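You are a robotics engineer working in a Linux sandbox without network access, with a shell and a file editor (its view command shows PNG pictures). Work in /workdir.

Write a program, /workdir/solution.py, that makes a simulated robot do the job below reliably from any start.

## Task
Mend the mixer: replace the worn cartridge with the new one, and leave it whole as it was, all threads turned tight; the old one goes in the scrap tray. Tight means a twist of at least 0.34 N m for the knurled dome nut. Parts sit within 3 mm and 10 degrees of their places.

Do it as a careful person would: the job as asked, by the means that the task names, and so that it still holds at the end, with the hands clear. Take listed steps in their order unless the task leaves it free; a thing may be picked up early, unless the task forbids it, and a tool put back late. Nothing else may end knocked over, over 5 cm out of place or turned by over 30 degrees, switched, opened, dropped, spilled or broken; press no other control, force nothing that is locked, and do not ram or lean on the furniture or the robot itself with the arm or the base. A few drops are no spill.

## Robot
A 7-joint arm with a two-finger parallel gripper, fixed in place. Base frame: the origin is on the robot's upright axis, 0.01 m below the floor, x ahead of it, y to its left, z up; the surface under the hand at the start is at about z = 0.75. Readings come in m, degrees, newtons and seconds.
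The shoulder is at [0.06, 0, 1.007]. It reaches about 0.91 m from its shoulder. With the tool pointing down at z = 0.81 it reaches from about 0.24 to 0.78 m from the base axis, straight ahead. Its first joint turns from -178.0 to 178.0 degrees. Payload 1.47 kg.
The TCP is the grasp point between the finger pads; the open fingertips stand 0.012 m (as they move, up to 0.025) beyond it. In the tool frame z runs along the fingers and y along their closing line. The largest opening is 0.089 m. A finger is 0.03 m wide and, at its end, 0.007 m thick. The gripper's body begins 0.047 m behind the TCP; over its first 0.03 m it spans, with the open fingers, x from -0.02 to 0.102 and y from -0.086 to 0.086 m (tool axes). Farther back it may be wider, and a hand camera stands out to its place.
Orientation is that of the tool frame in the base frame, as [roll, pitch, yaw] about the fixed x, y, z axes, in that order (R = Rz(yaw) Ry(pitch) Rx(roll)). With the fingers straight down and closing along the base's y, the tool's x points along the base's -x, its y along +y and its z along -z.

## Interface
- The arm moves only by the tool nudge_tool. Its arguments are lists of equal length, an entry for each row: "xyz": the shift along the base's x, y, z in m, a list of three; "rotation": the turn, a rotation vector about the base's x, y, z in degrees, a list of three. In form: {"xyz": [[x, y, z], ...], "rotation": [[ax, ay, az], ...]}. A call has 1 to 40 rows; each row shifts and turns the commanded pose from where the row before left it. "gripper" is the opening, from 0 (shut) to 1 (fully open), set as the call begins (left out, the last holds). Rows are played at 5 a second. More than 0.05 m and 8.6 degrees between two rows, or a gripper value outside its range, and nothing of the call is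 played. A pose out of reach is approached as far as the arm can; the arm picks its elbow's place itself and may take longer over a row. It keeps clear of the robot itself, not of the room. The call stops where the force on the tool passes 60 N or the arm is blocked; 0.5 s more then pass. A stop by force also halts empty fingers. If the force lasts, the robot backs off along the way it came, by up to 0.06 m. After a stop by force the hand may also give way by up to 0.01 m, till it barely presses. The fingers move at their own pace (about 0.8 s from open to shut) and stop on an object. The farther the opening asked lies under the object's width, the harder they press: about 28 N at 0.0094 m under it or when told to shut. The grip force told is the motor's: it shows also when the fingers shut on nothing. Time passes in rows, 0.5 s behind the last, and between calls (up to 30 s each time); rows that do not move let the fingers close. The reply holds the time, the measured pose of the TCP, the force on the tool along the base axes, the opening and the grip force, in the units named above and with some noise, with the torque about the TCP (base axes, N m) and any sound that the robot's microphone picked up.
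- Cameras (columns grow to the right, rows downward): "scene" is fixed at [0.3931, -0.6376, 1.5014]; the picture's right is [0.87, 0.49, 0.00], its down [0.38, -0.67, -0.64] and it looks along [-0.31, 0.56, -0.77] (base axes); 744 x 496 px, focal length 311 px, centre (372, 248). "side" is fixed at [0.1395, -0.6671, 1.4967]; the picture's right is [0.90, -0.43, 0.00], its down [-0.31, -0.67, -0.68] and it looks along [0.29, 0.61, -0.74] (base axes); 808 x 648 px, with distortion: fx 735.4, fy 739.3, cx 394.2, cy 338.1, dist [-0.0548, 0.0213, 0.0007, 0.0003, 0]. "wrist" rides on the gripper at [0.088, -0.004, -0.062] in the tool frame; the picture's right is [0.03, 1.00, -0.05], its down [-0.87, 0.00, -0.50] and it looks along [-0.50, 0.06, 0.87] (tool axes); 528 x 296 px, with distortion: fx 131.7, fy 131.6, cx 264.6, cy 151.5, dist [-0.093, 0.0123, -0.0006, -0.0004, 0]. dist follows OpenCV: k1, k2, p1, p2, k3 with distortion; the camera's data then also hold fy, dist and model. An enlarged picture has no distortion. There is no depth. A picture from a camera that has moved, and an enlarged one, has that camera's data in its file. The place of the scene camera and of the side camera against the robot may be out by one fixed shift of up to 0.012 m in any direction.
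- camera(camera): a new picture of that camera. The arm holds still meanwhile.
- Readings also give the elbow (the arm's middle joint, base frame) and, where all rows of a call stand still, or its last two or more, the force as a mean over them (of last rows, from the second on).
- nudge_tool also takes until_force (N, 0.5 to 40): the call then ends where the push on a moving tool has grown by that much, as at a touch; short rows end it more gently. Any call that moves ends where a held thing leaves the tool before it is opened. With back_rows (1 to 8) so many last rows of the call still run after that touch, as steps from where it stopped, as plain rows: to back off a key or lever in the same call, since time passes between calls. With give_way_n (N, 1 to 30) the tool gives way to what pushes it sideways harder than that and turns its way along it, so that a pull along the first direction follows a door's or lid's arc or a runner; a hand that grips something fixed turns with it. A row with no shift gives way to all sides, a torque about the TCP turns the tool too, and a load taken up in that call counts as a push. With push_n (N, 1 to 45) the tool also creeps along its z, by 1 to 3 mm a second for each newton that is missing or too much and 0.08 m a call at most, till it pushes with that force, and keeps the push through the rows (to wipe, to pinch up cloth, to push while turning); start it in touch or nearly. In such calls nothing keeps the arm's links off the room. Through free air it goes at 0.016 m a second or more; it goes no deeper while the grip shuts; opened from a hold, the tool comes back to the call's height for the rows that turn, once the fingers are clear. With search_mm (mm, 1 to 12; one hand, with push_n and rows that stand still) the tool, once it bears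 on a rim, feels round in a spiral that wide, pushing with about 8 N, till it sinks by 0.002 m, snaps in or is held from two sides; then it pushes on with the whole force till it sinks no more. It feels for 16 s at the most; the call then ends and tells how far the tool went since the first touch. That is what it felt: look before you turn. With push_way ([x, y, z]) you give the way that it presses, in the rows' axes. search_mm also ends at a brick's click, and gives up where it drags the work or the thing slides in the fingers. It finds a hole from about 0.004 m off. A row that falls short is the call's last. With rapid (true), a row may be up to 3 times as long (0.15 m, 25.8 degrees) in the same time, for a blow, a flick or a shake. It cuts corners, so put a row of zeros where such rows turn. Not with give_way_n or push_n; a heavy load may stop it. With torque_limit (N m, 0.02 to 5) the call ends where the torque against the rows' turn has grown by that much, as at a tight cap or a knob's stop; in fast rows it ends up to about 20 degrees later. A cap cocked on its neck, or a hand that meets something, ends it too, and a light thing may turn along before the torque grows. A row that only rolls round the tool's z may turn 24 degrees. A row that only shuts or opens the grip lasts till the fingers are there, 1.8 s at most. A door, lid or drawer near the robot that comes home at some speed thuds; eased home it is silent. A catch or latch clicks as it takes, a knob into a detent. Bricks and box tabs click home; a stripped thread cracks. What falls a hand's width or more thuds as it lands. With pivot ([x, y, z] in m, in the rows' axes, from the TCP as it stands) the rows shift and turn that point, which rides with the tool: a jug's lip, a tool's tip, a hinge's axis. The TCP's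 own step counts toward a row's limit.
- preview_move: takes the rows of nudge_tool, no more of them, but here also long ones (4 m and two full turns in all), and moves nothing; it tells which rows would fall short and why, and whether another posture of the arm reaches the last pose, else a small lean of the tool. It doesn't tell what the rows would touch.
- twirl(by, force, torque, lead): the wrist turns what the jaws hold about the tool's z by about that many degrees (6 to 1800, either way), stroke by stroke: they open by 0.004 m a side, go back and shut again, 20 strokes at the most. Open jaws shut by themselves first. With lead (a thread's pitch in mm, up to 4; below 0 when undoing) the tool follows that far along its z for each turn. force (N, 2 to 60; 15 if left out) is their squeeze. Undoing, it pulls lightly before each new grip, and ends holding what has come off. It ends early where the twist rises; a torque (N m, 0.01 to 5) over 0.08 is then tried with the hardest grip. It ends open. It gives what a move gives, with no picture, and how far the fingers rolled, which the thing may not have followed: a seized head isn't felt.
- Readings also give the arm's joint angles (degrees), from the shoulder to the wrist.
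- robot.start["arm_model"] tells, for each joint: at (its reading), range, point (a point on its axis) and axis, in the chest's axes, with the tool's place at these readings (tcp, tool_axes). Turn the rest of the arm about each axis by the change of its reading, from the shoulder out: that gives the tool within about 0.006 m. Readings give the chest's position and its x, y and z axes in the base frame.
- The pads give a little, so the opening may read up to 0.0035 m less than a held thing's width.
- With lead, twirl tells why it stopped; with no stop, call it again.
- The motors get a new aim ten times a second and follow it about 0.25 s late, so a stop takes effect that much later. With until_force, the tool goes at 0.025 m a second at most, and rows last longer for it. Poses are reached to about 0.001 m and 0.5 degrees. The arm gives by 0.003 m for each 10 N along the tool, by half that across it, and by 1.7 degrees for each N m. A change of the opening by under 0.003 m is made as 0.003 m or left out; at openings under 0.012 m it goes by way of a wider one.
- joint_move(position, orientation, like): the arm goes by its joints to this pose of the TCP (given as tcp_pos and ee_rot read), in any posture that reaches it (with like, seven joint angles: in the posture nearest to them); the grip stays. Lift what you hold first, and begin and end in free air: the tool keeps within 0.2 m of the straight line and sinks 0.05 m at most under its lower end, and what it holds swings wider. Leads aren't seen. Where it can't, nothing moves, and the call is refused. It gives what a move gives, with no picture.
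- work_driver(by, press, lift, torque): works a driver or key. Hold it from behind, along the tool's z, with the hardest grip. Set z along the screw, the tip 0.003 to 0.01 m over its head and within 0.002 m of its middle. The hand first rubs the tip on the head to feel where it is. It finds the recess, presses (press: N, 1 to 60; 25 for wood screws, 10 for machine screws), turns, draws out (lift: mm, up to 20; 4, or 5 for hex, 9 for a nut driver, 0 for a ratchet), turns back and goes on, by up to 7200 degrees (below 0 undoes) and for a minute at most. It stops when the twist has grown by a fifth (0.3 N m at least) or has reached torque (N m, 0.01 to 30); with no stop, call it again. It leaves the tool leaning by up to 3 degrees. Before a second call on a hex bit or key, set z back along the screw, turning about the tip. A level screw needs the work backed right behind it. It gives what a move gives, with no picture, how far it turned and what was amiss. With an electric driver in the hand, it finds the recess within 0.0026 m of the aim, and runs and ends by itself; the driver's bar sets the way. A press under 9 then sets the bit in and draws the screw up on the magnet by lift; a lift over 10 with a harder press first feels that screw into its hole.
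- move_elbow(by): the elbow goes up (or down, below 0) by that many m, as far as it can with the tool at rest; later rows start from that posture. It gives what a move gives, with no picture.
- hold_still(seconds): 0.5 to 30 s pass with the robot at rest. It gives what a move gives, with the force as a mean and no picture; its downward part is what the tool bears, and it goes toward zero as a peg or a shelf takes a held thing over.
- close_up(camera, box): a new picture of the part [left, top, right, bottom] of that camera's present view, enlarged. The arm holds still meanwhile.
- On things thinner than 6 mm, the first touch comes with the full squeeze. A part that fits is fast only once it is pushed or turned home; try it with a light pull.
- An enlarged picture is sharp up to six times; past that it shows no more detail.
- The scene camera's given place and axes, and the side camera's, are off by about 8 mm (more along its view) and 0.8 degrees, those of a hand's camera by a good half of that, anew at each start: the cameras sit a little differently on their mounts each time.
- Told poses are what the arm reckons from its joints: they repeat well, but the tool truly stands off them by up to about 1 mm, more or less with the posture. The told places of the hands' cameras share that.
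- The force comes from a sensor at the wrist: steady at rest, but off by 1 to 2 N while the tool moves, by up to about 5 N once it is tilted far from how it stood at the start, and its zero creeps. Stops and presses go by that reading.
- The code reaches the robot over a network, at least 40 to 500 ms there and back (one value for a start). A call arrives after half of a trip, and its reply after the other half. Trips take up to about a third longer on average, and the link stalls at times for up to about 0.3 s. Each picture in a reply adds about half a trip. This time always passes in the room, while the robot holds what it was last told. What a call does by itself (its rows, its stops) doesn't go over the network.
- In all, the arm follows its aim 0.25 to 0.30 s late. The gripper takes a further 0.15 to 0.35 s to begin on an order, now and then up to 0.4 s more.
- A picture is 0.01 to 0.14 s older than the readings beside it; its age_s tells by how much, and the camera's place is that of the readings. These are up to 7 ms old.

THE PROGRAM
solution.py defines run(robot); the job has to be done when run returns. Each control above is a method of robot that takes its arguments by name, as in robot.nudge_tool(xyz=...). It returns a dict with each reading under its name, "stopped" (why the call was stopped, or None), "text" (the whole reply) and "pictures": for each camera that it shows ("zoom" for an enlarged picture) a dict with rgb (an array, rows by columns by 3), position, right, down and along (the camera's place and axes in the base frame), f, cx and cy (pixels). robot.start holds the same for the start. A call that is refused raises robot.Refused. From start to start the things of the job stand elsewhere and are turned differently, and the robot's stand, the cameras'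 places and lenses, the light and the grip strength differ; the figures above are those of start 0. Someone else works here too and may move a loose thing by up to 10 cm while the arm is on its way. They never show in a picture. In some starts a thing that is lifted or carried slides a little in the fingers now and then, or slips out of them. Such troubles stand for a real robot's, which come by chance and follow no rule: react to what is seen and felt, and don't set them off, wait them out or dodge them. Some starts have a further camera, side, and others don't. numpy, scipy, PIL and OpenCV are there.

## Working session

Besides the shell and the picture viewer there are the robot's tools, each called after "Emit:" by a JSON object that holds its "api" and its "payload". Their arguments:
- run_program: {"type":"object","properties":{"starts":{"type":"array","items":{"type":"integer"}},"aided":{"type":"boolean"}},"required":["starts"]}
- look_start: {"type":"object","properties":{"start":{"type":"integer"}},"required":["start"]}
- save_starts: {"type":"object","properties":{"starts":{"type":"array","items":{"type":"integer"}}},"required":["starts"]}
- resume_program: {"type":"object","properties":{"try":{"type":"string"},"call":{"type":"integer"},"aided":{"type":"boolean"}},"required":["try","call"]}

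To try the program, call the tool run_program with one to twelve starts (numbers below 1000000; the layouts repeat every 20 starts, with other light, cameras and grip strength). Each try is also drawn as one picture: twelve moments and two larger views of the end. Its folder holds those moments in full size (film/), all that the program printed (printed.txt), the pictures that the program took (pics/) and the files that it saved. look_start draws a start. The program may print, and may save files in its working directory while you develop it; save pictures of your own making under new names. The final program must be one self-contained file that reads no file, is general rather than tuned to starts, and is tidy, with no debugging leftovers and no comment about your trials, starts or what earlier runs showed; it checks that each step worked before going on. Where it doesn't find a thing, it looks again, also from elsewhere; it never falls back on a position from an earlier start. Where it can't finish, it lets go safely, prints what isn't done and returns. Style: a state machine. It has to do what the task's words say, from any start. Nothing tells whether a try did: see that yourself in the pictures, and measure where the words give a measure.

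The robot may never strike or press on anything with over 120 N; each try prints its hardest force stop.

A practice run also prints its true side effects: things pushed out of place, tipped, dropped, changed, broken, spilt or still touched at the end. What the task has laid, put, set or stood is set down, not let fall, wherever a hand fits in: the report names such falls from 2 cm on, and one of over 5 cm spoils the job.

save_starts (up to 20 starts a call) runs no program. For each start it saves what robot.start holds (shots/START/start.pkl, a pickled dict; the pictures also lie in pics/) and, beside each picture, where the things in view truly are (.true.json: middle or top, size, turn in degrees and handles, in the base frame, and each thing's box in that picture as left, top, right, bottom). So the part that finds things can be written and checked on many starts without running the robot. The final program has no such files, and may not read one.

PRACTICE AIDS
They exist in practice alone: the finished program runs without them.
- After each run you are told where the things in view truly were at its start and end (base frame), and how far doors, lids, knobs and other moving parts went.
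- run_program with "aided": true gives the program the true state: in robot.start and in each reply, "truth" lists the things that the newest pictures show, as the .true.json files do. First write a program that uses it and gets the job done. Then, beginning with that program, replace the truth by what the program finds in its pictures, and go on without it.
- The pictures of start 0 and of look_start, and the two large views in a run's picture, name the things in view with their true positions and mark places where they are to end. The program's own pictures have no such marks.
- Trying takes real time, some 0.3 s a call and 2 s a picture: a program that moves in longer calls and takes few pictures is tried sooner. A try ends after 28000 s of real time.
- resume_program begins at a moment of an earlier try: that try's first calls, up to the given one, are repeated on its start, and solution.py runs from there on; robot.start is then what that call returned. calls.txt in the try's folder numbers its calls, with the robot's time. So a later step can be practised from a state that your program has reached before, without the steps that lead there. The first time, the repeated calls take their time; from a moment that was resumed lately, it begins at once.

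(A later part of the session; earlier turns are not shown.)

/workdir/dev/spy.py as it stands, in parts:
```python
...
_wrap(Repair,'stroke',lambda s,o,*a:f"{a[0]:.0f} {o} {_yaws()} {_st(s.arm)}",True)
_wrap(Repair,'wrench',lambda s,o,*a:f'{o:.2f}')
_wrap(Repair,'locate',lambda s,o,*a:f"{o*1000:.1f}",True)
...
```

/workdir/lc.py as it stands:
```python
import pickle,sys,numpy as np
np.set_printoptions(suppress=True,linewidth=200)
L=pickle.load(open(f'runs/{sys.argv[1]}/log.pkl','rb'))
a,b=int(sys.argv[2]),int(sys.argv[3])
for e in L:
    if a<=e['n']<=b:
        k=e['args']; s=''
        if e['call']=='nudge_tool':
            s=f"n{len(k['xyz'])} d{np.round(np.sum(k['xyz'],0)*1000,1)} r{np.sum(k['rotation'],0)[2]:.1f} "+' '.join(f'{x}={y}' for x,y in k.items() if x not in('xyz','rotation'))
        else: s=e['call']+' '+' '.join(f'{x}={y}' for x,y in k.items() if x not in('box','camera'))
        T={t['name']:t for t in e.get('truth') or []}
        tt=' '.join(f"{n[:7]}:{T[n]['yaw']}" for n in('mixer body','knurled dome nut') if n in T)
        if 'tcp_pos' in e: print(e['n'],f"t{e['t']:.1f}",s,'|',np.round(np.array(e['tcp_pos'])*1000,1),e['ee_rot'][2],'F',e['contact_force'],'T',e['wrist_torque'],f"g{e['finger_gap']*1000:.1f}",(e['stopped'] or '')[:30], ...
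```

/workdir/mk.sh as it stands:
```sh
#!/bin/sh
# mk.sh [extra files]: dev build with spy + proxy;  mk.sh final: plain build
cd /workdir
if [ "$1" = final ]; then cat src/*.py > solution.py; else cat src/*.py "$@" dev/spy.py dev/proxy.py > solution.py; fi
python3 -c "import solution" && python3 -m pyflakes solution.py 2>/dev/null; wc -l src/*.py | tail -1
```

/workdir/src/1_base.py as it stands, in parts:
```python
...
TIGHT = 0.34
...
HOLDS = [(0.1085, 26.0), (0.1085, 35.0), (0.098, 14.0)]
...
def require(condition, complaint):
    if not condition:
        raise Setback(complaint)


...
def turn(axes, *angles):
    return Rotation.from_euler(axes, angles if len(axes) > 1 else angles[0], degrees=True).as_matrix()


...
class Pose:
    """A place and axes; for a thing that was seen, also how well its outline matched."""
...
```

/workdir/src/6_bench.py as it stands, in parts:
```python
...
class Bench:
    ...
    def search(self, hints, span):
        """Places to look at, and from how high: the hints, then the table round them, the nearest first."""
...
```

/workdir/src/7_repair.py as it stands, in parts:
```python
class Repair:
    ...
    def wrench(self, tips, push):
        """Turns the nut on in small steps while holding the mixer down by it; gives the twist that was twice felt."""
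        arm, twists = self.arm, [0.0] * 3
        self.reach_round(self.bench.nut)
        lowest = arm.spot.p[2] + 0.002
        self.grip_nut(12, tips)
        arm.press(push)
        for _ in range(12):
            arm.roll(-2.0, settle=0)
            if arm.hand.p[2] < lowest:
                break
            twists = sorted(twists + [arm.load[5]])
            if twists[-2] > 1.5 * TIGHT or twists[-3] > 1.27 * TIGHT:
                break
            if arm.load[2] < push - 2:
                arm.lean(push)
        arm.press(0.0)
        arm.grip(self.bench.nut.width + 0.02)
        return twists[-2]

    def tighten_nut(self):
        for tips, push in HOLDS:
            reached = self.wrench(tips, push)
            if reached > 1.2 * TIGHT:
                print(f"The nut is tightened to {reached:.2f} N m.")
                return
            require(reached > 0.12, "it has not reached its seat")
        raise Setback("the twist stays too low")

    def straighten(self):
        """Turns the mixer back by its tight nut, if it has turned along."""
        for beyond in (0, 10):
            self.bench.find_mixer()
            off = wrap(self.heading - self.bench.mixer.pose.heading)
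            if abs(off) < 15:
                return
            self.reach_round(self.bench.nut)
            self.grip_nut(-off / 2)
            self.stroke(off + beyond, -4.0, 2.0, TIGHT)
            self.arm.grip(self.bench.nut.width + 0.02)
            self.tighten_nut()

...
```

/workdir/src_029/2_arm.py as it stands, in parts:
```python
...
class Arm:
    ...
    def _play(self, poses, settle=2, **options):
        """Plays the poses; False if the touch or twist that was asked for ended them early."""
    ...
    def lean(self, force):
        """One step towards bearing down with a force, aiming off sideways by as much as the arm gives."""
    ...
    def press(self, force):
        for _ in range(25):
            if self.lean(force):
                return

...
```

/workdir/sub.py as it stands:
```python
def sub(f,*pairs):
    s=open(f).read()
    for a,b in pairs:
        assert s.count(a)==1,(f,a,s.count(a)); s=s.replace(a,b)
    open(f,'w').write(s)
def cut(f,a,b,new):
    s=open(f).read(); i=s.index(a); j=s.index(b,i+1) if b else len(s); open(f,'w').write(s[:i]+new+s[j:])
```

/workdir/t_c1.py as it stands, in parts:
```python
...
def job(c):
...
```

Emit:
{"api": "run_program", "payload": {"starts": [40,41,42,43,44,45,46,47,48,49,58,59], "aided": true}}

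```text
start 40: the program ran to its end; ended at 906 s after 443 calls; force stops 0; side effects: none; picture: runs/030_start40/film.png
truly, at the start (base frame, m): mixer body middle [0.395, -0.061, 0.795], turned -86.0 degrees; new cartridge middle [0.449, 0.137, 0.787], turned 7.0 degrees; knurled dome nut middle [0.427, -0.059, 0.849], turned -109.0 degrees; mixer lever middle [0.395, -0.061, 0.884], turned -86.0 degrees; fct scrap top [0.37, -0.351, 0.754], turned -113.0 degrees; scrap tray middle [0.37, -0.351, 0.761], turned -113.0 degrees; mixer leaflet middle [0.711, -0.19, 0.878], turned -97.0 degrees
truly, at the end (base frame, m): mixer body middle [0.394, -0.061, 0.795], turned -87.0 degrees; new cartridge middle [0.425, -0.059, 0.85], turned -88.0 degrees; knurled dome nut middle [0.426, -0.059, 0.848], turned -99.0 degrees; mixer lever middle [0.395, -0.061, 0.884], turned -88.0 degrees; worn cartridge middle [0.369, -0.348, 0.787], turned -138.0 degrees; fct scrap top [0.37, -0.351, 0.754], turned -113.0 degrees; white spares tray middle [0.46, 0.155, 0.756], turned -126.0 degrees; mixer leaflet middle [0.711, -0.19, 0.878], turned -97.0 degrees; scrap tray middle [0.37, -0.351, 0.762], turned -113.0 degrees
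The nut is tightened to 0.47 N m.
The mixer is mended, and the worn cartridge lies in the scrap tray.
calls 443 wall 1117

start 41: the program ran to its end; ended at 956 s after 420 calls; force stops 0; side effects: none; picture: runs/030_start41/film.png
truly, at the start (base frame, m): mixer body middle [0.447, -0.091, 0.789], turned -68.0 degrees; new cartridge middle [0.408, 0.158, 0.78], turned -97.0 degrees; knurled dome nut middle [0.479, -0.078, 0.847], turned -121.0 degrees; mixer lever middle [0.447, -0.09, 0.884], turned -68.0 degrees; fct scrap top [0.424, -0.403, 0.744], turned -70.0 degrees; scrap tray middle [0.424, -0.403, 0.751], turned -70.0 degrees
truly, at the end (base frame, m): mixer body middle [0.445, -0.089, 0.789], turned -71.0 degrees; new cartridge middle [0.477, -0.078, 0.847], turned -72.0 degrees; knurled dome nut middle [0.477, -0.078, 0.846], turned 41.0 degrees; mixer lever middle [0.445, -0.089, 0.884], turned -72.0 degrees; worn cartridge middle [0.423, -0.402, 0.78], turned -138.0 degrees; fct scrap top [0.424, -0.403, 0.744], turned -70.0 degrees; mixer leaflet middle [0.753, -0.044, 0.866], turned -81.0 degrees; white spares tray middle [0.435, 0.166, 0.746], turned -76.0 degrees; scrap tray middle [0.424, -0.403, 0.751], turned -70.0 degrees
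The nut is tightened to 0.54 N m.
The mixer is mended, and the worn cartridge lies in the scrap tray.
calls 420 wall 1135

start 42: the program ran to its end; ended at 1091 s after 488 calls; force stops 0; side effects: none; picture: runs/030_start42/film.png
truly, at the start (base frame, m): mixer body middle [0.441, 0.184, 0.783], turned -44.0 degrees; new cartridge middle [0.357, 0.388, 0.775], turned 101.0 degrees; knurled dome nut middle [0.464, 0.208, 0.839], turned -44.0 degrees; mixer lever middle [0.441, 0.184, 0.876], turned -44.0 degrees; fct scrap top [0.636, -0.151, 0.74], turned -62.0 degrees
truly, at the end (base frame, m): mixer body middle [0.44, 0.185, 0.783], turned -46.0 degrees; new cartridge middle [0.463, 0.207, 0.841], turned -45.0 degrees; knurled dome nut middle [0.464, 0.208, 0.839], turned -39.0 degrees; mixer lever middle [0.44, 0.185, 0.876], turned -45.0 degrees; worn cartridge middle [0.635, -0.151, 0.774], turned -104.0 degrees; fct scrap top [0.636, -0.151, 0.74], turned -62.0 degrees; mixer leaflet middle [0.739, 0.295, 0.868], turned -54.0 degrees; white spares tray middle [0.353, 0.38, 0.742], turned -34.0 degrees
The nut is tightened to 0.57 N m.
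The mixer is mended, and the worn cartridge lies in the scrap tray.
calls 488 wall 1275

start 43: the program ran to its end; ended at 1570 s after 799 calls; force stops 0; side effects: none; picture: runs/030_start43/film.png
truly, at the start (base frame, m): mixer body middle [0.375, 0.074, 0.781], turned -81.0 degrees; new cartridge middle [0.354, 0.287, 0.773], turned 167.0 degrees; knurled dome nut middle [0.406, 0.079, 0.836], turned -63.0 degrees; mixer lever middle [0.375, 0.074, 0.87], turned -81.0 degrees; fct scrap top [0.502, -0.224, 0.74], turned -94.0 degrees; white spares tray middle [0.379, 0.273, 0.742], turned -79.0 degrees; mixer leaflet middle [0.76, 0.084, 0.865], turned -76.0 degrees; scrap tray middle [0.502, -0.224, 0.747], turned -94.0 degrees
truly, at the end (base frame, m): mixer body middle [0.379, 0.077, 0.781], turned -84.0 degrees; new cartridge middle [0.409, 0.081, 0.836], turned -84.0 degrees; knurled dome nut middle [0.41, 0.081, 0.834], turned -26.0 degrees; mixer lever middle [0.379, 0.077, 0.87], turned -83.0 degrees; worn cartridge middle [0.502, -0.223, 0.773], turned -117.0 degrees; fct scrap top [0.502, -0.224, 0.74], turned -94.0 degrees; white spares tray middle [0.379, 0.273, 0.742], turned -79.0 degrees; mixer leaflet middle [0.76, 0.084, 0.865], turned -76.0 degrees; scrap tray middle [0.502, -0.224, 0.747], turned -94.0 degrees
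Could not pull the worn cartridge: it sits too tight.
The nut is tightened to 0.50 N m.
Could not put the lever on: the lever has moved.
The mixer is mended, and the worn cartridge lies in the scrap tray.
calls 799 wall 1706

start 44: the program ran to its end; ended at 907 s after 438 calls; force stops 0; side effects: none; picture: runs/030_start44/film.png
truly, at the start (base frame, m): mixer body middle [0.488, -0.191, 0.783], turned -67.0 degrees; new cartridge middle [0.393, 0.121, 0.775], turned 98.0 degrees; knurled dome nut middle [0.518, -0.179, 0.837], turned -67.0 degrees; mixer lever middle [0.488, -0.191, 0.873], turned -67.0 degrees; fct scrap top [0.452, -0.456, 0.741], turned -67.0 degrees; white spares tray middle [0.399, 0.111, 0.743], turned -68.0 degrees; green t-shirt middle [0.656, 0.262, 0.772], its own corners (two of the hem, then the upper outer ends) [[0.576, 0.266, 0.74], [0.652, 0.284, 0.739], [0.675, 0.163, 0.738], [0.596, 0.334, 0.74]], the middle of its top edge [0.75, 0.21, 0.739], 17% lying open
truly, at the end (base frame, m): mixer body middle [0.488, -0.189, 0.783], turned -71.0 degrees; new cartridge middle [0.517, -0.179, 0.839], turned -70.0 degrees; knurled dome nut middle [0.518, -0.179, 0.837], turned 63.0 degrees; mixer lever middle [0.488, -0.19, 0.873], turned -69.0 degrees; worn cartridge middle [0.451, -0.456, 0.774], turned -139.0 degrees; fct scrap top [0.452, -0.456, 0.741], turned -67.0 degrees; mixer leaflet middle [0.763, -0.198, 0.861], turned -90.0 degrees; scrap tray middle [0.452, -0.456, 0.747], turned -67.0 degrees; white spares tray middle [0.399, 0.111, 0.743], turned -68.0 degrees
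The nut is tightened to 0.64 N m.
The mixer is mended, and the worn cartridge lies in the scrap tray.
calls 438 wall 1124

start 45: the program ran to its end; ended at 956 s after 413 calls; force stops 0; side effects: none; picture: runs/030_start45/film.png
truly, at the start (base frame, m): mixer body middle [0.427, 0.122, 0.79], turned -61.0 degrees; new cartridge middle [0.366, 0.319, 0.782], turned -49.0 degrees; knurled dome nut middle [0.455, 0.137, 0.846], turned -109.0 degrees; mixer lever middle [0.427, 0.122, 0.88], turned -61.0 degrees; fct scrap top [0.668, -0.223, 0.749], turned -90.0 degrees; white spares tray middle [0.394, 0.326, 0.75], turned -31.0 degrees
truly, at the end (base frame, m): mixer body middle [0.424, 0.125, 0.79], turned -68.0 degrees; new cartridge middle [0.452, 0.137, 0.846], turned -67.0 degrees; knurled dome nut middle [0.453, 0.137, 0.844], turned -116.0 degrees; mixer lever middle [0.424, 0.125, 0.88], turned -68.0 degrees; worn cartridge middle [0.666, -0.223, 0.782], turned -110.0 degrees; fct scrap top [0.668, -0.223, 0.749], turned -90.0 degrees; white spares tray middle [0.394, 0.326, 0.75], turned -31.0 degrees; mixer leaflet middle [0.763, 0.2, 0.87], turned -59.0 degrees
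The nut is tightened to 0.62 N m.
The mixer is mended, and the worn cartridge lies in the scrap tray.
calls 413 wall 1117

start 46: the program ran to its end; ended at 1024 s after 511 calls; force stops 0; side effects: none; picture: runs/030_start46/film.png
truly, at the start (base frame, m): mixer body middle [0.498, 0.127, 0.798], turned -50.0 degrees; new cartridge middle [0.309, 0.296, 0.789], turned 168.0 degrees; knurled dome nut middle [0.523, 0.149, 0.855], turned -50.0 degrees; mixer lever middle [0.498, 0.128, 0.893], turned -50.0 degrees; fct scrap top [0.608, -0.076, 0.754], turned -22.0 degrees; white spares tray middle [0.295, 0.317, 0.756], turned -101.0 degrees; mixer leaflet middle [0.702, 0.351, 0.876], turned -53.0 degrees; scrap tray middle [0.608, -0.076, 0.761], turned -22.0 degrees
truly, at the end (base frame, m): mixer body middle [0.499, 0.131, 0.798], turned -57.0 degrees; new cartridge middle [0.526, 0.149, 0.856], turned -57.0 degrees; knurled dome nut middle [0.528, 0.149, 0.855], turned -99.0 degrees; mixer lever middle [0.5, 0.131, 0.893], turned -57.0 degrees; worn cartridge middle [0.607, -0.077, 0.789], turned -98.0 degrees; fct scrap top [0.608, -0.077, 0.754], turned -22.0 degrees; mixer leaflet middle [0.702, 0.351, 0.876], turned -53.0 degrees; scrap tray middle [0.608, -0.077, 0.761], turned -22.0 degrees; white spares tray middle [0.295, 0.317, 0.756], turned -101.0 degrees
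The nut is tightened to 0.47 N m.
The mixer is mended, and the worn cartridge lies in the scrap tray.
calls 511 wall 1223

start 47: the program ran to its end; ended at 852 s after 420 calls; force stops 0; side effects: none; picture: runs/030_start47/film.png
truly, at the start (base frame, m): mixer body middle [0.38, 0.341, 0.784], turned -7.0 degrees; new cartridge middle [0.136, 0.438, 0.775], turned -80.0 degrees; knurled dome nut middle [0.384, 0.376, 0.843], turned -7.0 degrees; mixer lever middle [0.38, 0.342, 0.882], turned -7.0 degrees; fct scrap top [0.507, 0.185, 0.739], turned -26.0 degrees; white spares tray middle [0.151, 0.451, 0.741], turned -21.0 degrees; green t-shirt middle [0.038, 0.776, 0.77], its own corners (two of the hem, then the upper outer ends) [[-0.007, 0.71, 0.738], [0.017, 0.784, 0.737], [0.132, 0.741, 0.736], [-0.054, 0.762, 0.738]], the middle of its top edge [0.131, 0.829, 0.737], 17% lying open
truly, at the end (base frame, m): mixer body middle [0.376, 0.341, 0.784], turned -8.0 degrees; new cartridge middle [0.381, 0.373, 0.845], turned -8.0 degrees; knurled dome nut middle [0.381, 0.375, 0.843], turned 72.0 degrees; mixer lever middle [0.376, 0.341, 0.882], turned -8.0 degrees; worn cartridge middle [0.506, 0.184, 0.775], turned -68.0 degrees; fct scrap top [0.507, 0.185, 0.739], turned -26.0 degrees; mixer leaflet middle [0.487, 0.629, 0.867], turned -31.0 degrees; scrap tray middle [0.507, 0.185, 0.745], turned -26.0 degrees; white spares tray middle [0.151, 0.451, 0.741], turned -21.0 degrees
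The nut is tightened to 0.61 N m.
The mixer is mended, and the worn cartridge lies in the scrap tray.
calls 420 wall 1085

start 48: the program ran to its end; ended at 1051 s after 494 calls; force stops 0; side effects: none; picture: runs/030_start48/film.png
truly, at the start (base frame, m): mixer body middle [0.518, 0.089, 0.787], turned -41.0 degrees; new cartridge middle [0.38, 0.305, 0.779], turned 66.0 degrees; knurled dome nut middle [0.538, 0.112, 0.839], turned 121.0 degrees; mixer lever middle [0.518, 0.089, 0.873], turned -41.0 degrees; fct scrap top [0.677, -0.094, 0.747], turned -71.0 degrees; scrap tray middle [0.677, -0.094, 0.754], turned -71.0 degrees
truly, at the end (base frame, m): mixer body middle [0.516, 0.09, 0.787], turned -42.0 degrees; new cartridge middle [0.536, 0.112, 0.84], turned -43.0 degrees; knurled dome nut middle [0.537, 0.113, 0.839], turned -113.0 degrees; mixer lever middle [0.516, 0.09, 0.873], turned -43.0 degrees; worn cartridge middle [0.676, -0.094, 0.779], turned -98.0 degrees; fct scrap top [0.677, -0.094, 0.747], turned -71.0 degrees; scrap tray middle [0.677, -0.094, 0.754], turned -71.0 degrees; mixer leaflet middle [0.739, 0.371, 0.867], turned -48.0 degrees; white spares tray middle [0.379, 0.333, 0.749], turned -2.0 degrees
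Could not lay the nut aside: it slipped out of the fingers.
Could not start the nut: the nut has moved.
Could not check the nut is down: it is not on its seat.
Could not start the nut: the nut first had to be drawn to where it can be gripped.
Could not check the nut is down: it is not on its seat.
The nut is tightened to 0.46 N m.
The mixer is mended, and the worn cartridge lies in the scrap tray.
calls 494 wall 1228

start 49: the program ran to its end; ended at 1387 s after 652 calls; force stops 0; side effects: none; picture: runs/030_start49/film.png
truly, at the start (base frame, m): mixer body middle [0.446, 0.291, 0.778], turned -73.0 degrees; new cartridge middle [0.271, 0.421, 0.769], turned -130.0 degrees; knurled dome nut middle [0.478, 0.301, 0.834], turned -73.0 degrees; mixer lever middle [0.446, 0.291, 0.871], turned -73.0 degrees; fct scrap top [0.628, 0.125, 0.735], turned -46.0 degrees; white spares tray middle [0.245, 0.425, 0.737], turned -34.0 degrees; mixer leaflet middle [0.586, 0.562, 0.861], turned -38.0 degrees
truly, at the end (base frame, m): mixer body middle [0.447, 0.292, 0.778], turned -72.0 degrees; new cartridge middle [0.478, 0.302, 0.835], turned -72.0 degrees; knurled dome nut middle [0.479, 0.302, 0.834], turned -170.0 degrees; mixer lever middle [0.448, 0.292, 0.871], turned -72.0 degrees; worn cartridge middle [0.625, 0.123, 0.769], turned -78.0 degrees; fct scrap top [0.628, 0.125, 0.735], turned -46.0 degrees; mixer leaflet middle [0.586, 0.562, 0.861], turned -38.0 degrees; scrap tray middle [0.628, 0.125, 0.742], turned -46.0 degrees; white spares tray middle [0.244, 0.43, 0.737], turned -35.0 degrees
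Could not put the new cartridge in: it slipped out of the fingers.
Could not tighten the nut: it has not reached its seat.
Could not tighten the nut: it has not reached its seat.
The nut is tightened to 0.42 N m.
The mixer is mended, and the worn cartridge lies in the scrap tray.
calls 652 wall 1504

start 58: the program ran to its end; ended at 895 s after 418 calls; force stops 0; side effects: none; picture: runs/030_start58/film.png
truly, at the start (base frame, m): mixer body middle [0.448, 0.024, 0.78], turned -61.0 degrees; new cartridge middle [0.36, 0.257, 0.772], turned 77.0 degrees; knurled dome nut middle [0.477, 0.041, 0.837], turned 153.0 degrees; mixer lever middle [0.448, 0.025, 0.873], turned -61.0 degrees; fct scrap top [0.593, -0.177, 0.737], turned -62.0 degrees; scrap tray middle [0.593, -0.177, 0.745], turned -62.0 degrees
truly, at the end (base frame, m): mixer body middle [0.444, 0.025, 0.78], turned -65.0 degrees; new cartridge middle [0.473, 0.038, 0.837], turned -65.0 degrees; knurled dome nut middle [0.474, 0.039, 0.836], turned 60.0 degrees; mixer lever middle [0.445, 0.025, 0.873], turned -65.0 degrees; worn cartridge middle [0.592, -0.177, 0.772], turned -108.0 degrees; fct scrap top [0.593, -0.177, 0.737], turned -62.0 degrees; scrap tray middle [0.593, -0.177, 0.745], turned -62.0 degrees; white spares tray middle [0.335, 0.267, 0.74], turned -85.0 degrees; mixer leaflet middle [0.771, 0.218, 0.862], turned -57.0 degrees
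The nut is tightened to 0.60 N m.
The mixer is mended, and the worn cartridge lies in the scrap tray.
calls 418 wall 1086

start 59: the program ran to its end; ended at 893 s after 422 calls; force stops 0; side effects: none; picture: runs/030_start59/film.png
truly, at the start (base frame, m): mixer body middle [0.522, 0.212, 0.791], turned -38.0 degrees; new cartridge middle [0.38, 0.416, 0.783], turned -137.0 degrees; knurled dome nut middle [0.541, 0.238, 0.844], turned -38.0 degrees; mixer lever middle [0.522, 0.213, 0.88], turned -38.0 degrees; fct scrap top [0.624, -0.073, 0.75], turned -44.0 degrees; scrap tray middle [0.624, -0.073, 0.757], turned -44.0 degrees
truly, at the end (base frame, m): mixer body middle [0.52, 0.214, 0.791], turned -41.0 degrees; new cartridge middle [0.539, 0.237, 0.846], turned -39.0 degrees; knurled dome nut middle [0.54, 0.238, 0.844], turned -110.0 degrees; mixer lever middle [0.52, 0.214, 0.88], turned -40.0 degrees; worn cartridge middle [0.623, -0.074, 0.783], turned -97.0 degrees; fct scrap top [0.624, -0.073, 0.75], turned -44.0 degrees; mixer leaflet middle [0.753, 0.334, 0.87], turned -54.0 degrees; white spares tray middle [0.406, 0.428, 0.753], turned -54.0 degrees; scrap tray middle [0.624, -0.073, 0.757], turned -44.0 degrees
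The nut is tightened to 0.53 N m.
The mixer is mended, and the worn cartridge lies in the scrap tray.
calls 422 wall 1087
```

```bash
cd /workdir && cp -r src src_030; sed -n '/ start_nut/,/ fit_lever/p' runs/030_start49/trace.txt | grep -v "press = \|feel = False\|find_mixer\|approach" | cut -c1-150
```

```text
 322 start_nut 
 322   find nut
 331       examine = True first 0.56 nut m0.54 at [297.6 540.4 730.2] h-1.9 tilt0 ERR [ 0.6 -0.6 -0.5] yaw76 truetilt0
 331     choose = 2 of 24 w 53 merit -0.001 clear 0.029 r 0.59 lean 0 off -28
 338     pull = True p[297.7 541.6 759. ] w-28 lean0.2 F[ 0.3  0.  -0.7] T[-0.02  0.07  0.  ] gap52.9
 338   fit nut 0.0065
 343       feel = True p[479.2 300.9 846.1] w-18 lean0.1 F[ 0.1 -0.2  1.2] T[-0.02  0.   -0.02] gap52.9
 344       check_hold = True slide 0.5 nut m0.36 at [479.2 300.8 821.4] h17.6 tilt0 ERR [ 0.2 -1.1 -0.3] yaw116 truetilt0
 344     = over seat 4.3 p[479.2 300.9 846.1] w-18 lean0.1 F[ 0.1 -0.2  1.2] T[-0.02  0.   -0.02] gap52.9
 351     stroke = -117 True yaws 126/-72 p[479.1 300.9 845.6] w-135 lean0.1 F[-0.4 -0.5  0.2] T[ 0.02 -0.01  0.  ] gap52.9
 351 screw_nut 
 364     stroke = -270 True yaws -144/-72 p[478.7 300.1 844.9] w-135 lean0.2 F[ 1.5 -2.   0. ] T[ 0.02 -0.01  0.02] gap52.9
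 379     stroke = -270 True yaws -54/-72 p[479.1 301.1 845. ] w-135 lean0.3 F[0.2 0.1 0.3] T[0.19 0.08 0.  ] gap52.9
 392     stroke = -270 True yaws 36/-72 p[478.9 300.9 843.5] w-135 lean0.2 F[ 2.3 -1.6 -0. ] T[0.08 0.25 0.  ] gap52.9
 402     stroke = -270 False yaws -95/-72 p[478.7 300.8 844.2] w8 lean0.3 F[-0.8 -0.7  0.2] T[ 0.05 -0.03 -0.09] gap52.4
 403 check_down 
 403     find nut
 410         examine = True first 0.54 nut m0.49 at [478.9 301.3 817. ] h1.4 tilt0 ERR [-0.1 -0.7 -0.7] yaw78 truetilt0
 410     locate = -0.1
 410 tighten_nut 
 410   wrench 0.1085 26
 426     twist 0.38 yaws -95/-72 z861.5 F23
 428     twist 0.11 yaws -95/-72 z852.4 F13
 430     twist 0.36 yaws -95/-72 z845.1 F14
 432     twist 0.33 yaws -95/-72 z841.1 F15
 436     = 0.36
 436   wrench 0.1085 35
 458     twist 0.32 yaws -96/-72 z860.5 F34
 459     twist 0.01 yaws -96/-72 z847.1 F13
 461     twist 0.83 yaws -96/-72 z839.6 F14
 465     = 0.01
 465   !! tighten_nut: it has not reached its seat gap 0.0729 F [-0.9 -0.8 -0.1  0.  -0.  -0. ]
 465 recover 
 467 screw_nut 
 483     stroke = -270 False yaws -97/-72 p[479.4 301.1 844.5] w136 lean0.2 F[ 1.9  1.6 -0.2] T[-0.01 -0.1  -0.22] gap52.9
 484 check_down 
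 484     find nut
 491         examine = True first 0.53 nut m0.47 at [478.8 301.3 816.9] h16.6 tilt0 ERR [-0.2 -0.7 -0.7] yaw96 truetilt0
 491     locate = -0.2
 491 tighten_nut 
 491   wrench 0.1085 26
 507     twist 0.39 yaws -97/-72 z862.5 F24
 509     twist 0.36 yaws -97/-72 z860.9 F24
 510     twist 0.30 yaws -97/-72 z860.3 F23
 512     twist 0.04 yaws -97/-72 z857.3 F15
 514     twist 0.34 yaws -97/-72 z845.3 F13
 516     twist 0.25 yaws -97/-72 z839.8 F13
 520     = 0.36
 520   wrench 0.1085 35
 539     twist 0.60 yaws -98/-72 z861.2 F33
 540     twist 0.12 yaws -98/-72 z851.1 F14
 542     twist 0.40 yaws -98/-72 z841.4 F15
 546     = 0.12
 546   !! tighten_nut: it has not reached its seat gap 0.0737 F [-0.4 -0.4 -0.2  0.  -0.1  0. ]
 546 recover 
 548 screw_nut 
 564     stroke = -270 False yaws -98/-72 p[479.4 301.1 844.9] w135 lean0.2 F[1.  0.3 0.5] T[ 0.4  -0.2  -0.07] gap52.9
 565 check_down 
 565     find nut
 572         examine = True first 0.51 nut m0.50 at [479.  301.4 816.8] h20.0 tilt0 ERR [-0.  -0.6 -0.9] yaw100 truetilt0
 572     locate = -0.4
 572 tighten_nut 
 572   wrench 0.1085 26
 589     twist 0.44 yaws -98/-72 z862.1 F25
 590     twist 0.42 yaws -98/-72 z861.3 F23
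 592     twist 0.26 yaws -98/-72 z859.8 F25
 593     twist 0.25 yaws -98/-72 z854.3 F13
 595     twist 0.29 yaws -98/-72 z847.3 F14
 597     twist 0.32 yaws -98/-72 z842.5 F14
 601     = 0.42
 601 straighten 
 604 fit_lever 
```

```bash
cd /workdir && sed -n '/ pull_worn/,/ scrap_worn/p' runs/030_start43/trace.txt | cut -c1-130; grep -h "pull = True" runs/030_*/trace.txt >/dev/null; python3 - <<'E'
import re,glob
for f in sorted(glob.glob('/workdir/runs/030_*/trace.txt')+glob.glob('/workdir/runs/025_*/trace.txt')):
    t=open(f).read()
    g=lambda k:int(re.search(r'(\d+) '+k,t)[1])
    print(f[14:25],'lever',g('lay_aside')-g('pull_lever'),'nut',g('pull_worn')-g('unscrew_nut'),'worn',g('scrap_worn')-g('pull_worn'))
E
```

```text
 182 pull_worn 
 184     find_mixer = mixer m0.48 at [407.4  80.  736.1] h11.0 tilt0 ERR [0.5 0.  0.2] yaw-0 truetilt0
 189       feel = False p[407.4  80.3 874.1] w-2 lean0.4 F[ 0.3 -0.1 -0.1] T[-0.02  0.04  0.  ] gap23.4
 189     approach = mixer m0.49 d[-0.1  0.2  0. ] p[407.4  80.3 874.1] w-2 lean0.4 F[ 0.3 -0.1 -0.1] T[-0.02  0.04  0.  ] gap23.4
 210       press = 0.0 None p[407.4  80.1 874.5] w-2 lean0.4 F[-0.9 -0.3  2.5] T[-0.01  0.08  0.01] gap8.8
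 230       press = 0.0 None p[407.3  80.  875.1] w-2 lean0.3 F[ 0.1  0.3 -0.1] T[-0.07  0.03  0.  ] gap8.8
 249       press = 0.0 None p[407.7  80.2 875.5] w-2 lean0.3 F[1.4 0.5 1.3] T[-0.06  0.04 -0.01] gap8.8
 267       press = 0.0 None p[407.3  79.7 876. ] w-2 lean0.3 F[-0.6 -0.1  2.3] T[-0.01  0.03 -0.01] gap8.8
 286       press = 0.0 None p[407.7  80.2 876.5] w-2 lean0.4 F[-1.3 -0.2  2.5] T[-0.01 -0.03 -0.01] gap8.8
 304       press = 0.0 None p[407.1  79.9 877. ] w-2 lean0.4 F[-0.2 -0.2 -0.3] T[ 0.02  0.04 -0.01] gap8.8
 323       press = 0.0 None p[407.6  80.  877.5] w-2 lean0.4 F[ 0.  -0.1  0.3] T[-0.02 -0.01 -0.01] gap8.8
 343       press = 0.0 None p[407.5  80.  878.1] w-2 lean0.2 F[ 0.1 -0.1 -0.4] T[-0.01  0.03  0.  ] gap8.8
 362       press = 0.0 None p[407.9  80.1 878.5] w-2 lean0.3 F[ 1.  -0.1  1.2] T[-0.01  0.    0.  ] gap8.8
 380       press = 0.0 None p[407.4  79.9 879.3] w-2 lean0.3 F[-0.8 -0.1  2.2] T[-0.04  0.09 -0.02] gap8.8
 400       press = 0.0 None p[407.4  80.1 879.8] w-2 lean0.3 F[-1.  -0.4  2.6] T[ 0.    0.06 -0.01] gap8.8
 411       press = 0.0 None p[407.1  79.7 880.3] w-2 lean0.4 F[ 0.7 -0.   0.2] T[-0.02  0.02  0.  ] gap8.8
 411     pull = False p[407.1  79.7 880.3] w-2 lean0.4 F[ 0.7 -0.   0.2] T[-0.02  0.02  0.  ] gap8.8
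 411   !! pull_worn: it sits too tight gap 0.0088 F [ 0.7 -0.   0.2 -0.   0.   0. ]
 411 recover 
 413 pull_worn 
 413   find worn cartridge
 422       examine = True first 0.40 worn cartridge m0.43 at [407.7  79.9 809.3] h10.9 tilt0 ERR [ 0.8 -0.3  0.3] yaw-0 truetilt2
 422     choose = 0 of 4 w 9 merit -0.000 clear 0.032 r 0.36 lean 0 off -2
 427       feel = False p[408.   80.  879.9] w-2 lean0.4 F[-0. -0.  0.] T[ 0.01 -0.01  0.01] gap23.1
 427     approach = worn cartridge m0.42 d[-0.5  0.   0. ] p[408.   80.  879.9] w-2 lean0.4 F[-0. -0.  0.] T[ 0.01 -0.01  0.01] ga
 448       press = 0.0 None p[408.2  80.  880.3] w-2 lean0.1 F[ 0.4 -0.2  0.4] T[ 0.06 -0.01  0.  ] gap8.8
 468       press = 0.0 None p[408.4  80.4 881.2] w-2 lean0.4 F[-0.3 -0.4 -0.2] T[ 0.07 -0.07  0.01] gap8.8
 487       press = 0.0 None p[408.   80.4 881.7] w-2 lean0.3 F[-1.2 -0.4  2.3] T[0.04 0.02 0.  ] gap8.8
 505       press = 0.0 None p[408.2  80.1 882.5] w-2 lean0.1 F[0.6 0.  0.9] T[ 0.05 -0.07  0.02] gap8.8
 524       press = 0.0 None p[407.9  79.9 885.4] w-2 lean0.4 F[-0.1 -0.1  0.4] T[ 0.12 -0.11  0.01] gap8.8
 538     pull = True p[408.2  80.3 905.2] w-2 lean0.2 F[-0.  -0.9 -0.3] T[ 0.15 -0.03  0.01] gap8.8
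 538 scrap_worn 
025_start21 lever 14 nut 96 worn 19
025_start22 lever 13 nut 96 worn 25
025_start24 lever 14 nut 110 worn 22
025_start25 lever 15 nut 79 worn 18
025_start27 lever 14 nut 96 worn 21
025_start28 lever 13 nut 101 worn 22
025_start29 lever 13 nut 93 worn 65
025_start30 lever 13 nut 94 worn 16
025_start32 lever 12 nut 205 worn 15
025_start33 lever 13 nut 94 worn 17
025_start34 lever 13 nut 93 worn 23
025_start36 lever 12 nut 92 worn 16
030_start40 lever 14 nut 88 worn 26
030_start41 lever 14 nut 104 worn 33
030_start42 lever 14 nut 105 worn 24
030_start43 lever 15 nut 105 worn 356
030_start44 lever 14 nut 115 worn 23
030_start45 lever 14 nut 91 worn 22
030_start46 lever 13 nut 116 worn 70
030_start47 lever 13 nut 103 worn 26
030_start48 lever 13 nut 106 worn 17
030_start49 lever 14 nut 102 worn 28
030_start58 lever 14 nut 105 worn 17
030_start59 lever 13 nut 103 worn 21
```

```bash
cd /workdir && cat tw.sh; python3 - <<'E'
import re,glob
for f in sorted(glob.glob('/workdir/runs/02[359]_*/trace.txt')+glob.glob('/workdir/runs/030_*/trace.txt')):
    o=[];z0=None
    for l in open(f):
        if ' wrench ' in l: o.append('|'); z0=None
        m=re.search(r'twist (\S+) yaws (\S+)/(\S+) z(\S+) F(\S+)',l)
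        if m:
            z0=z0 or float(m[4]); o.append(f"{m[1][1:]}"+(f"({z0-float(m[4]):.0f})" if z0-float(m[4])>1.5 else ''))
    print(f[14:25],' '.join(o))
E
```

```text
for d in "$@"; do echo -n "${d#runs/}: "; grep "stroke = .* False\|twist \|straighten\|stroke = [0-9]\{1,2\} \|locate = -\?[0-9]" $d/trace.txt | sed -E 's/^ *[0-9]+ +//; s/ p\[.*//; s/twist //; s/ yaws//; s/ z([0-9.]+) F/ \1 /; s/!!.*/FAIL/' | tr '\n' '|'; echo; done
023_start11 | .24 .37 .48 .58 .73
023_start12 | .14 .11 .18 .30 .34 .52 .61
023_start13 | .13 .07 .24 .16 .38 .50 .40 .42 .54 .31 .54
023_start17 | .18 .27 .51 .47 .72
023_start19 | .27 .14 .26 .23 .47 .66 .61
023_start20 | .25 .21 .33(2) .21(2) .41(2) .38(2) .33(2) .27(2) .18(2) .11 .15 .19 | .63 .61
023_start23 | .32 .25 .23 .40 .28 .26 .24 .43 .60 .80
023_start26 | .49 .48 .39 .11(11) .26(17) .63(23)
023_start31 | .38 .41 .52 .54
023_start34 
023_start35 | .26 .46 .46 .61
023_start37 | .46 .45 .50
025_start21 | .47 .41 .41 .43 .34 .45 .54
025_start22 | .28 .34 .44 .44 .41 .29(2) .07(5) .37(12) .39(17) .30(23)
025_start24 | .37 .39 .30 .68 .71
025_start25 | .26 .36 .36 .38 .26 .38 .45 .58 .72
025_start27 | .43 .57 .64
025_start28 | .02 .15 .19 .36 .44 .53 .60
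025_start29 | .04 .08 .10 .19 .20 .34 .38(2) .51(2) .61(2) .57(3)
025_start30 | .31 .44 .51 .59
025_start32 | .26 .38 .48 .46 .58
025_start33 | .39 .45 .30 .62 .76
025_start34 | .27 .34 .38 .35 .32 .44 .33 .26 .54 .66
025_start36 | .22 .36 .46 .54 .67
029_start21 | .35 .38 .27 .30 .41 .46 .67 .76
029_start22 
029_start25 | .48 .54 .44
029_start27 
029_start28 | .01 .04 .28 .34 .37 .51 .62 .70
029_start30 | .41 .41 .37 .36 .35 .61 .65
029_start33 | .36 .39 .44 .57 .59
029_start36 | .35 .33 .13(9) .40(20) | .61 .54
030_start40 | .15 .37 .40 .41 .47 .48 .40 .43 .40 .33(2) .33(2) .18(2)
030_start41 | .46 .54 .68
030_start42 | .00 .04 .04 .11 .11 .11 .11 .10 .07 .10 .12 .14 | .24 .39 .61 .57
030_start43 | .32 .37 .50 .32 .41 .48 .52
030_start44 | .45 .64 .73
030_start45 | .24 .37 .44 .62 .63
030_start46 | .32 .25(2) .38(2) .36(2) .47(2) .38(2) .35(2) .31(2) .29 .11 .09 .47
030_start47 | .28 .61 .81
030_start48 | .41 .44 .46 .43 .48
030_start49 | .38 .11(9) .36(16) .33(20) | .32 .01(13) .83(21) | .39 .36(2) .30(2) .04(5) .34(17) .25(23) | .60 .12(10) .40(20) | .44 .42 .26(2) .25(8) .29(15) .32(20)
030_start58 | .38 .67 .42 .60
030_start59 | .12 .17 .27 .39 .44 .53 .59
```

```bash
cd /workdir && python3 lc.py 030_start43 191 212 | cut -c1-130; python3 lc.py 030_start43 362 402 | cut -c1-130 | awk 'NR%2==0'
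```

```text
191 t385.4 n5 d[0.8 0.1 3.5] r0.0  | [408.   80.5 875.5] 11.0 F [0.2, -0.3, -5.3] T [0.07, -0.06, 0.01] g8.8   mixer b:-79.0 knurl
192 t387.6 n8 d[0. 0. 0.] r0.0  | [408.1  80.2 875.9] 11.2 F [0.1, 0.1, -5.0] T [0.0, -0.07, 0.01] g8.8   mixer b:-78.0 knurled:16
193 t389.0 n4 d[0.6 0.1 0.6] r0.0  | [408.   80.2 876.3] 11.2 F [0.3, 0.2, -5.0] T [-0.01, -0.04, 0.0] g8.8   mixer b:-78.0 knurle
194 t391.3 n8 d[0. 0. 0.] r0.0  | [408.7  80.2 876.7] 11.3 F [0.0, -0.4, -5.3] T [0.09, -0.08, 0.0] g8.8   mixer b:-78.0 knurled:1
195 t392.7 n4 d[0.  0.  0.4] r0.0  | [408.8  80.1 876.5] 11.3 F [-0.2, -0.4, -5.0] T [0.09, -0.12, 0.0] g8.8   mixer b:-78.0 knurl
196 t394.9 n8 d[0. 0. 0.] r0.0  | [408.5  80.4 876.7] 11.1 F [0.0, -0.3, -5.1] T [0.06, -0.08, 0.0] g8.8   mixer b:-79.0 knurled:1
197 t396.4 n4 d[0.  0.  0.6] r0.0  | [408.6  80.4 877.2] 11.1 F [0.0, -0.3, -5.0] T [0.06, -0.07, 0.0] g8.8   mixer b:-79.0 knurle
198 t398.6 n8 d[0. 0. 0.] r0.0  | [408.7  80.4 877.2] 11.2 F [0.4, -0.4, -5.5] T [0.07, -0.01, 0.01] g8.8   mixer b:-79.0 knurled:
199 t400.0 n4 d[0.  0.  0.4] r0.0  | [408.9  80.4 877.8] 11.2 F [0.5, -0.6, -5.6] T [0.11, 0.0, 0.0] g8.8   mixer b:-79.0 knurled:
200 t402.2 n8 d[0. 0. 0.] r0.0  | [408.8  80.2 878.3] 11.3 F [0.7, -0.4, -5.1] T [0.08, 0.03, 0.01] g8.8   mixer b:-78.0 knurled:1
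201 t403.7 n4 d[0.  0.  0.5] r0.0  | [408.8  80.2 878.2] 11.3 F [0.7, -0.4, -5.1] T [0.08, 0.03, 0.01] g8.8   mixer b:-79.0 knurle
202 t405.9 n8 d[0. 0. 0.] r0.0  | [408.9  80.1 878.8] 11.3 F [0.6, -0.1, -5.3] T [0.04, 0.0, 0.0] g8.8   mixer b:-79.0 knurled:162
203 t407.3 n4 d[0.  0.  0.5] r0.0  | [408.9  80.1 878.8] 11.3 F [0.6, -0.2, -5.2] T [0.05, 0.0, 0.0] g8.8   mixer b:-79.0 knurled:
204 t409.5 n8 d[0. 0. 0.] r0.0  | [408.5  80.6 879.3] 11.2 F [0.3, -0.5, -5.2] T [0.1, -0.03, 0.0] g8.8   mixer b:-79.0 knurled:16
205 t410.9 n4 d[0.  0.  0.5] r0.0  | [408.4  80.6 879.3] 11.2 F [0.1, -0.5, -5.2] T [0.1, -0.05, 0.01] g8.8   mixer b:-79.0 knurle
206 t413.2 n8 d[0. 0. 0.] r0.0  | [408.4  80.7 879.4] 11.3 F [-0.3, -0.2, -5.3] T [0.06, -0.12, 0.01] g8.8   mixer b:-79.0 knurled
207 t414.8 n5 d[-1.4 -0.2 -3.1] r0.0  | [407.3  80.2 876.2] 11.3 F [0.6, -0.6, -4.2] T [0.08, 0.03, 0.01] g8.8   mixer b:-79.0 knu
208 t416.4 n5 d[ 0.   0.  -2.5] r0.0  | [407.4  80.1 874.5] 11.3 F [0.9, -0.2, -2.3] T [0.04, 0.12, -0.01] g8.8   mixer b:-79.0 kn
209 t418.0 n4 d[ 0.   0.  -1.4] r0.0  | [407.4  80.  874.5] 11.3 F [0.1, -0.3, -0.1] T [0.04, 0.11, 0.01] g8.8   mixer b:-79.0 knu
210 t419.5 n4 d[ 0.   0.  -0.2] r0.0  | [407.4  80.1 874.5] 11.3 F [-0.6, -0.6, 2.6] T [0.05, 0.12, 0.02] g8.8   mixer b:-79.0 knu
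211 t421.3 n6 d[0.3 0.1 4.4] r0.0  | [407.7  80.2 876.8] 11.3 F [0.4, -0.4, -5.2] T [0.09, -0.03, 0.01] g8.8   mixer b:-79.0 knurl
212 t423.5 n8 d[0. 0. 0.] r0.0  | [408.   80.2 876.8] 11.2 F [0.3, -0.3, -5.2] T [0.07, -0.04, 0.01] g8.8   mixer b:-79.0 knurled:
363 t693.1 n5 d[0.5 0.1 3.7] r0.0  | [407.9  80.3 880.7] 11.2 F [0.3, -0.6, -5.3] T [0.11, -0.02, 0.0] g8.8   mixer b:-79.0 knurle
365 t696.7 n4 d[ 0.7  0.1 -0.2] r0.0  | [408.1  80.4 880.4] 11.3 F [0.1, -0.5, -5.3] T [0.09, -0.04, 0.0] g8.8   mixer b:-79.0 knu
367 t700.4 n4 d[0. 0. 0.] r0.0  | [408.4  80.4 880.5] 11.4 F [0.0, -0.8, -5.1] T [0.13, -0.04, 0.0] g8.8   mixer b:-79.0 knurled:1
369 t704.0 n4 d[0.  0.  0.1] r0.0  | [408.3  80.4 880.8] 11.2 F [-0.1, -0.3, -5.1] T [0.06, -0.07, -0.01] g8.8   mixer b:-79.0 knu
371 t707.7 n4 d[ 0.   0.  -0.1] r0.0  | [408.   80.6 880.8] 11.4 F [0.0, -0.2, -5.2] T [0.04, -0.06, -0.01] g8.8   mixer b:-79.0 k
373 t711.3 n4 d[ 0.   0.  -0.2] r0.0  | [407.8  80.1 880.7] 11.2 F [-0.3, -0.5, -5.5] T [0.08, -0.09, -0.01] g8.8   mixer b:-79.0 
375 t715.0 n4 d[0.  0.  0.4] r0.0  | [408.   80.1 880.7] 11.1 F [0.0, -0.1, -4.9] T [0.03, -0.06, 0.0] g8.8   mixer b:-79.0 knurle
377 t718.6 n4 d[0. 0. 0.] r0.0  | [408.4  80.6 880.6] 11.1 F [0.0, -0.2, -4.6] T [0.06, 0.0, 0.0] g8.8   mixer b:-79.0 knurled:162
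379 t722.5 n5 d[-1.2 -0.2 -2.8] r0.0  | [407.5  79.9 879.3] 11.1 F [0.9, 0.0, -1.3] T [0.04, 0.14, -0.01] g8.8   mixer b:-79.0 knu
381 t725.7 n6 d[0.5 0.1 4.7] r0.0  | [407.7  80.3 881.6] 11.1 F [-0.3, -0.5, -5.2] T [0.08, -0.1, -0.01] g8.8   mixer b:-79.0 knur
383 t729.4 n4 d[0.9 0.1 0.2] r0.0  | [408.7  80.7 882.1] 11.3 F [0.0, -0.2, -5.3] T [0.04, -0.04, 0.0] g8.8   mixer b:-79.0 knurle
385 t733.0 n4 d[-0.1  0.   0.3] r0.0  | [408.4  80.5 882.1] 11.5 F [-0.2, -0.6, -5.2] T [0.11, -0.08, 0.0] g8.8   mixer b:-79.0 kn
387 t736.6 n4 d[0.1 0.  0.2] r0.0  | [408.6  80.3 882.5] 11.5 F [0.0, -0.7, -5.2] T [0.13, -0.05, 0.0] g8.8   mixer b:-79.0 knurle
389 t740.3 n4 d[-0.1  0.   0.4] r0.0  | [408.6  80.  882.8] 11.2 F [0.1, -0.2, -5.0] T [0.04, -0.03, 0.0] g8.8   mixer b:-79.0 knu
391 t743.9 n4 d[0.  0.  0.5] r0.0  | [408.5  80.2 883. ] 11.1 F [0.2, -0.2, -4.8] T [0.05, -0.03, 0.0] g8.8   mixer b:-79.0 knurle
393 t747.6 n4 d[0.  0.  0.3] r0.0  | [408.8  79.9 883.4] 11.2 F [0.2, -0.1, -5.2] T [0.03, -0.02, -0.01] g8.8   mixer b:-79.0 knur
395 t751.2 n4 d[0.  0.  0.4] r0.0  | [408.   80.2 883.7] 11.1 F [0.1, -0.3, -5.1] T [0.06, -0.03, 0.0] g8.8   mixer b:-79.0 knurle
397 t755.1 n5 d[-1.3 -0.2 -3. ] r0.0  | [407.5  80.  881.6] 11.2 F [0.7, -0.1, -2.4] T [0.0, 0.12, 0.0] g8.8   mixer b:-79.0 knurl
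399 t757.9 n4 d[ 0.   0.  -1.4] r0.0  | [407.4  80.1 879.8] 11.2 F [0.7, -0.2, -1.3] T [0.07, 0.05, -0.01] g8.8   mixer b:-79.0 kn
401 t761.2 n6 d[0.3 0.1 4.5] r0.0  | [407.4  79.9 881.8] 11.2 F [0.2, -0.2, -5.2] T [0.05, -0.03, 0.0] g8.8   mixer b:-79.0 knurle
```

```bash
cd /workdir && cat > dev/x3.py <<'E'

def _prep(job):
    arm=job.arm; r=job.robot
    arm.holding=arm.gap
    def z():
        r.camera(camera='wrist'); T=r.T
        return f"z {arm.hand.p[2]*1000:.1f} cart {T['worn cartridge']['centre'][2]} yaw {T['worn cartridge']['yaw']} mixer {T['mixer body']['centre']} {T['mixer body']['yaw']}"
    print(arm.load,z())
    for force,amp in ((3,3),(4,3),(2.2,3),(3,6),(4,6)):
        tq=[]
        for k in range(6):
            arm.lean(-force); arm.lean(-force)
            for a in (amp,-amp):
                arm._play([Pose(arm.aim.p,arm.aim.R@turn('z',a))],2); tq.append((round(float(arm.load[5]),2),round(float(arm.load[2]),1)))
                arm._play([Pose(arm.aim.p,arm.aim.R@turn('z',-a))],0)
            if arm.load[2]>-1.2: break
        arm.press(0.0)
        print(force,amp,k,z(),tq[-4:])
    job.run=lambda s:None
E
python3 mkr.py 030_start43 190 "pull the worn cartridge" dev/x3.py
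```

```text
 1469 total
```

Emit:
{"api": "resume_program", "payload": {"try": "030_start43", "call": 190, "aided": true}}

```text
start 43: the program ran to its end; ended at 573 s after 165 calls; force stops 0; side effects: fct worn is still touched; picture: runs/031_start43/film.png
truly, at the start (base frame, m): mixer body middle [0.375, 0.074, 0.781], turned -81.0 degrees; new cartridge middle [0.354, 0.287, 0.773], turned 167.0 degrees; knurled dome nut middle [0.406, 0.079, 0.836], turned -63.0 degrees; mixer lever middle [0.375, 0.074, 0.87], turned -81.0 degrees; fct scrap top [0.502, -0.224, 0.74], turned -94.0 degrees; white spares tray middle [0.379, 0.273, 0.742], turned -79.0 degrees; mixer leaflet middle [0.76, 0.084, 0.865], turned -76.0 degrees; scrap tray middle [0.502, -0.224, 0.747], turned -94.0 degrees
truly, at the end (base frame, m): mixer body middle [0.376, 0.074, 0.781], turned -78.0 degrees; new cartridge middle [0.354, 0.287, 0.773], turned 167.0 degrees; knurled dome nut middle [0.541, 0.303, 0.751], turned 162.0 degrees; mixer lever middle [0.572, -0.026, 0.753], turned -153.0 degrees; worn cartridge middle [0.406, 0.08, 0.838], turned -79.0 degrees; fct scrap top [0.502, -0.224, 0.74], turned -94.0 degrees; white spares tray middle [0.379, 0.273, 0.742], turned -79.0 degrees; scrap tray middle [0.502, -0.224, 0.747], turned -94.0 degrees; mixer leaflet middle [0.76, 0.084, 0.865], turned -76.0 degrees
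[ 0.46 -0.19 -0.08  0.04  0.06  0.02] z 874.2 cart 0.836 yaw -79.0 mixer [0.376, 0.074, 0.781] -79.0
3 3 5 z 874.5 cart 0.836 yaw -79.0 mixer [0.376, 0.074, 0.781] -79.0 [(0.01, -5.3), (0.0, -5.2), (0.0, -3.6), (-0.02, -3.5)]
4 3 5 z 875.2 cart 0.837 yaw -79.0 mixer [0.377, 0.074, 0.781] -79.0 [(0.01, -3.2), (-0.03, -3.3), (0.01, -4.9), (0.01, -5.2)]
2.2 3 4 z 875.6 cart 0.837 yaw -79.0 mixer [0.376, 0.074, 0.781] -79.0 [(0.0, -2.7), (-0.01, -3.0), (0.05, 0.0), (-0.02, -0.2)]
3 6 1 z 875.8 cart 0.837 yaw -79.0 mixer [0.376, 0.074, 0.781] -78.0 [(-0.01, -3.7), (0.03, -3.6), (0.04, 0.1), (-0.04, -0.4)]
4 6 5 z 876.2 cart 0.838 yaw -79.0 mixer [0.376, 0.074, 0.781] -78.0 [(0.01, -4.4), (0.01, -3.5), (0.0, -3.8), (0.0, -3.4)]
calls 165 wall 175
```

```bash
cd /workdir && python3 - <<'E'
from sub import *
f='src/7_repair.py'
sub(f,('''"""Turns the nut on in small steps while holding the mixer down by it; gives the twist that was twice felt."""''','''"""Turns the nut on in small steps while holding the mixer down by it; gives the twists that were felt."""'''),
('''        return twists[-2]
''','''        return twists
'''))
cut(f,'    def tighten_nut(','    def straighten(','''    def tighten_nut(self):
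        twists = []
        for tips, push in 3 * HOLDS:
            twists = sorted(twists + self.wrench(tips, push))
            require(twists[-2] > 0.12, "it has not reached its seat")
            if twists[-2] > 1.2 * TIGHT:
                break
        require(twists[-2] > 1.05 * TIGHT, "the twist stays too low")
        print(f"The nut is tightened to {twists[-2]:.2f} N m.")

''')
sub('dev/spy.py',("lambda s,o,*a:f'{o:.2f}')","lambda s,o,*a:f'{o[-2]:.2f}')"))
E
./mk.sh
```

```text
 1470 total
```

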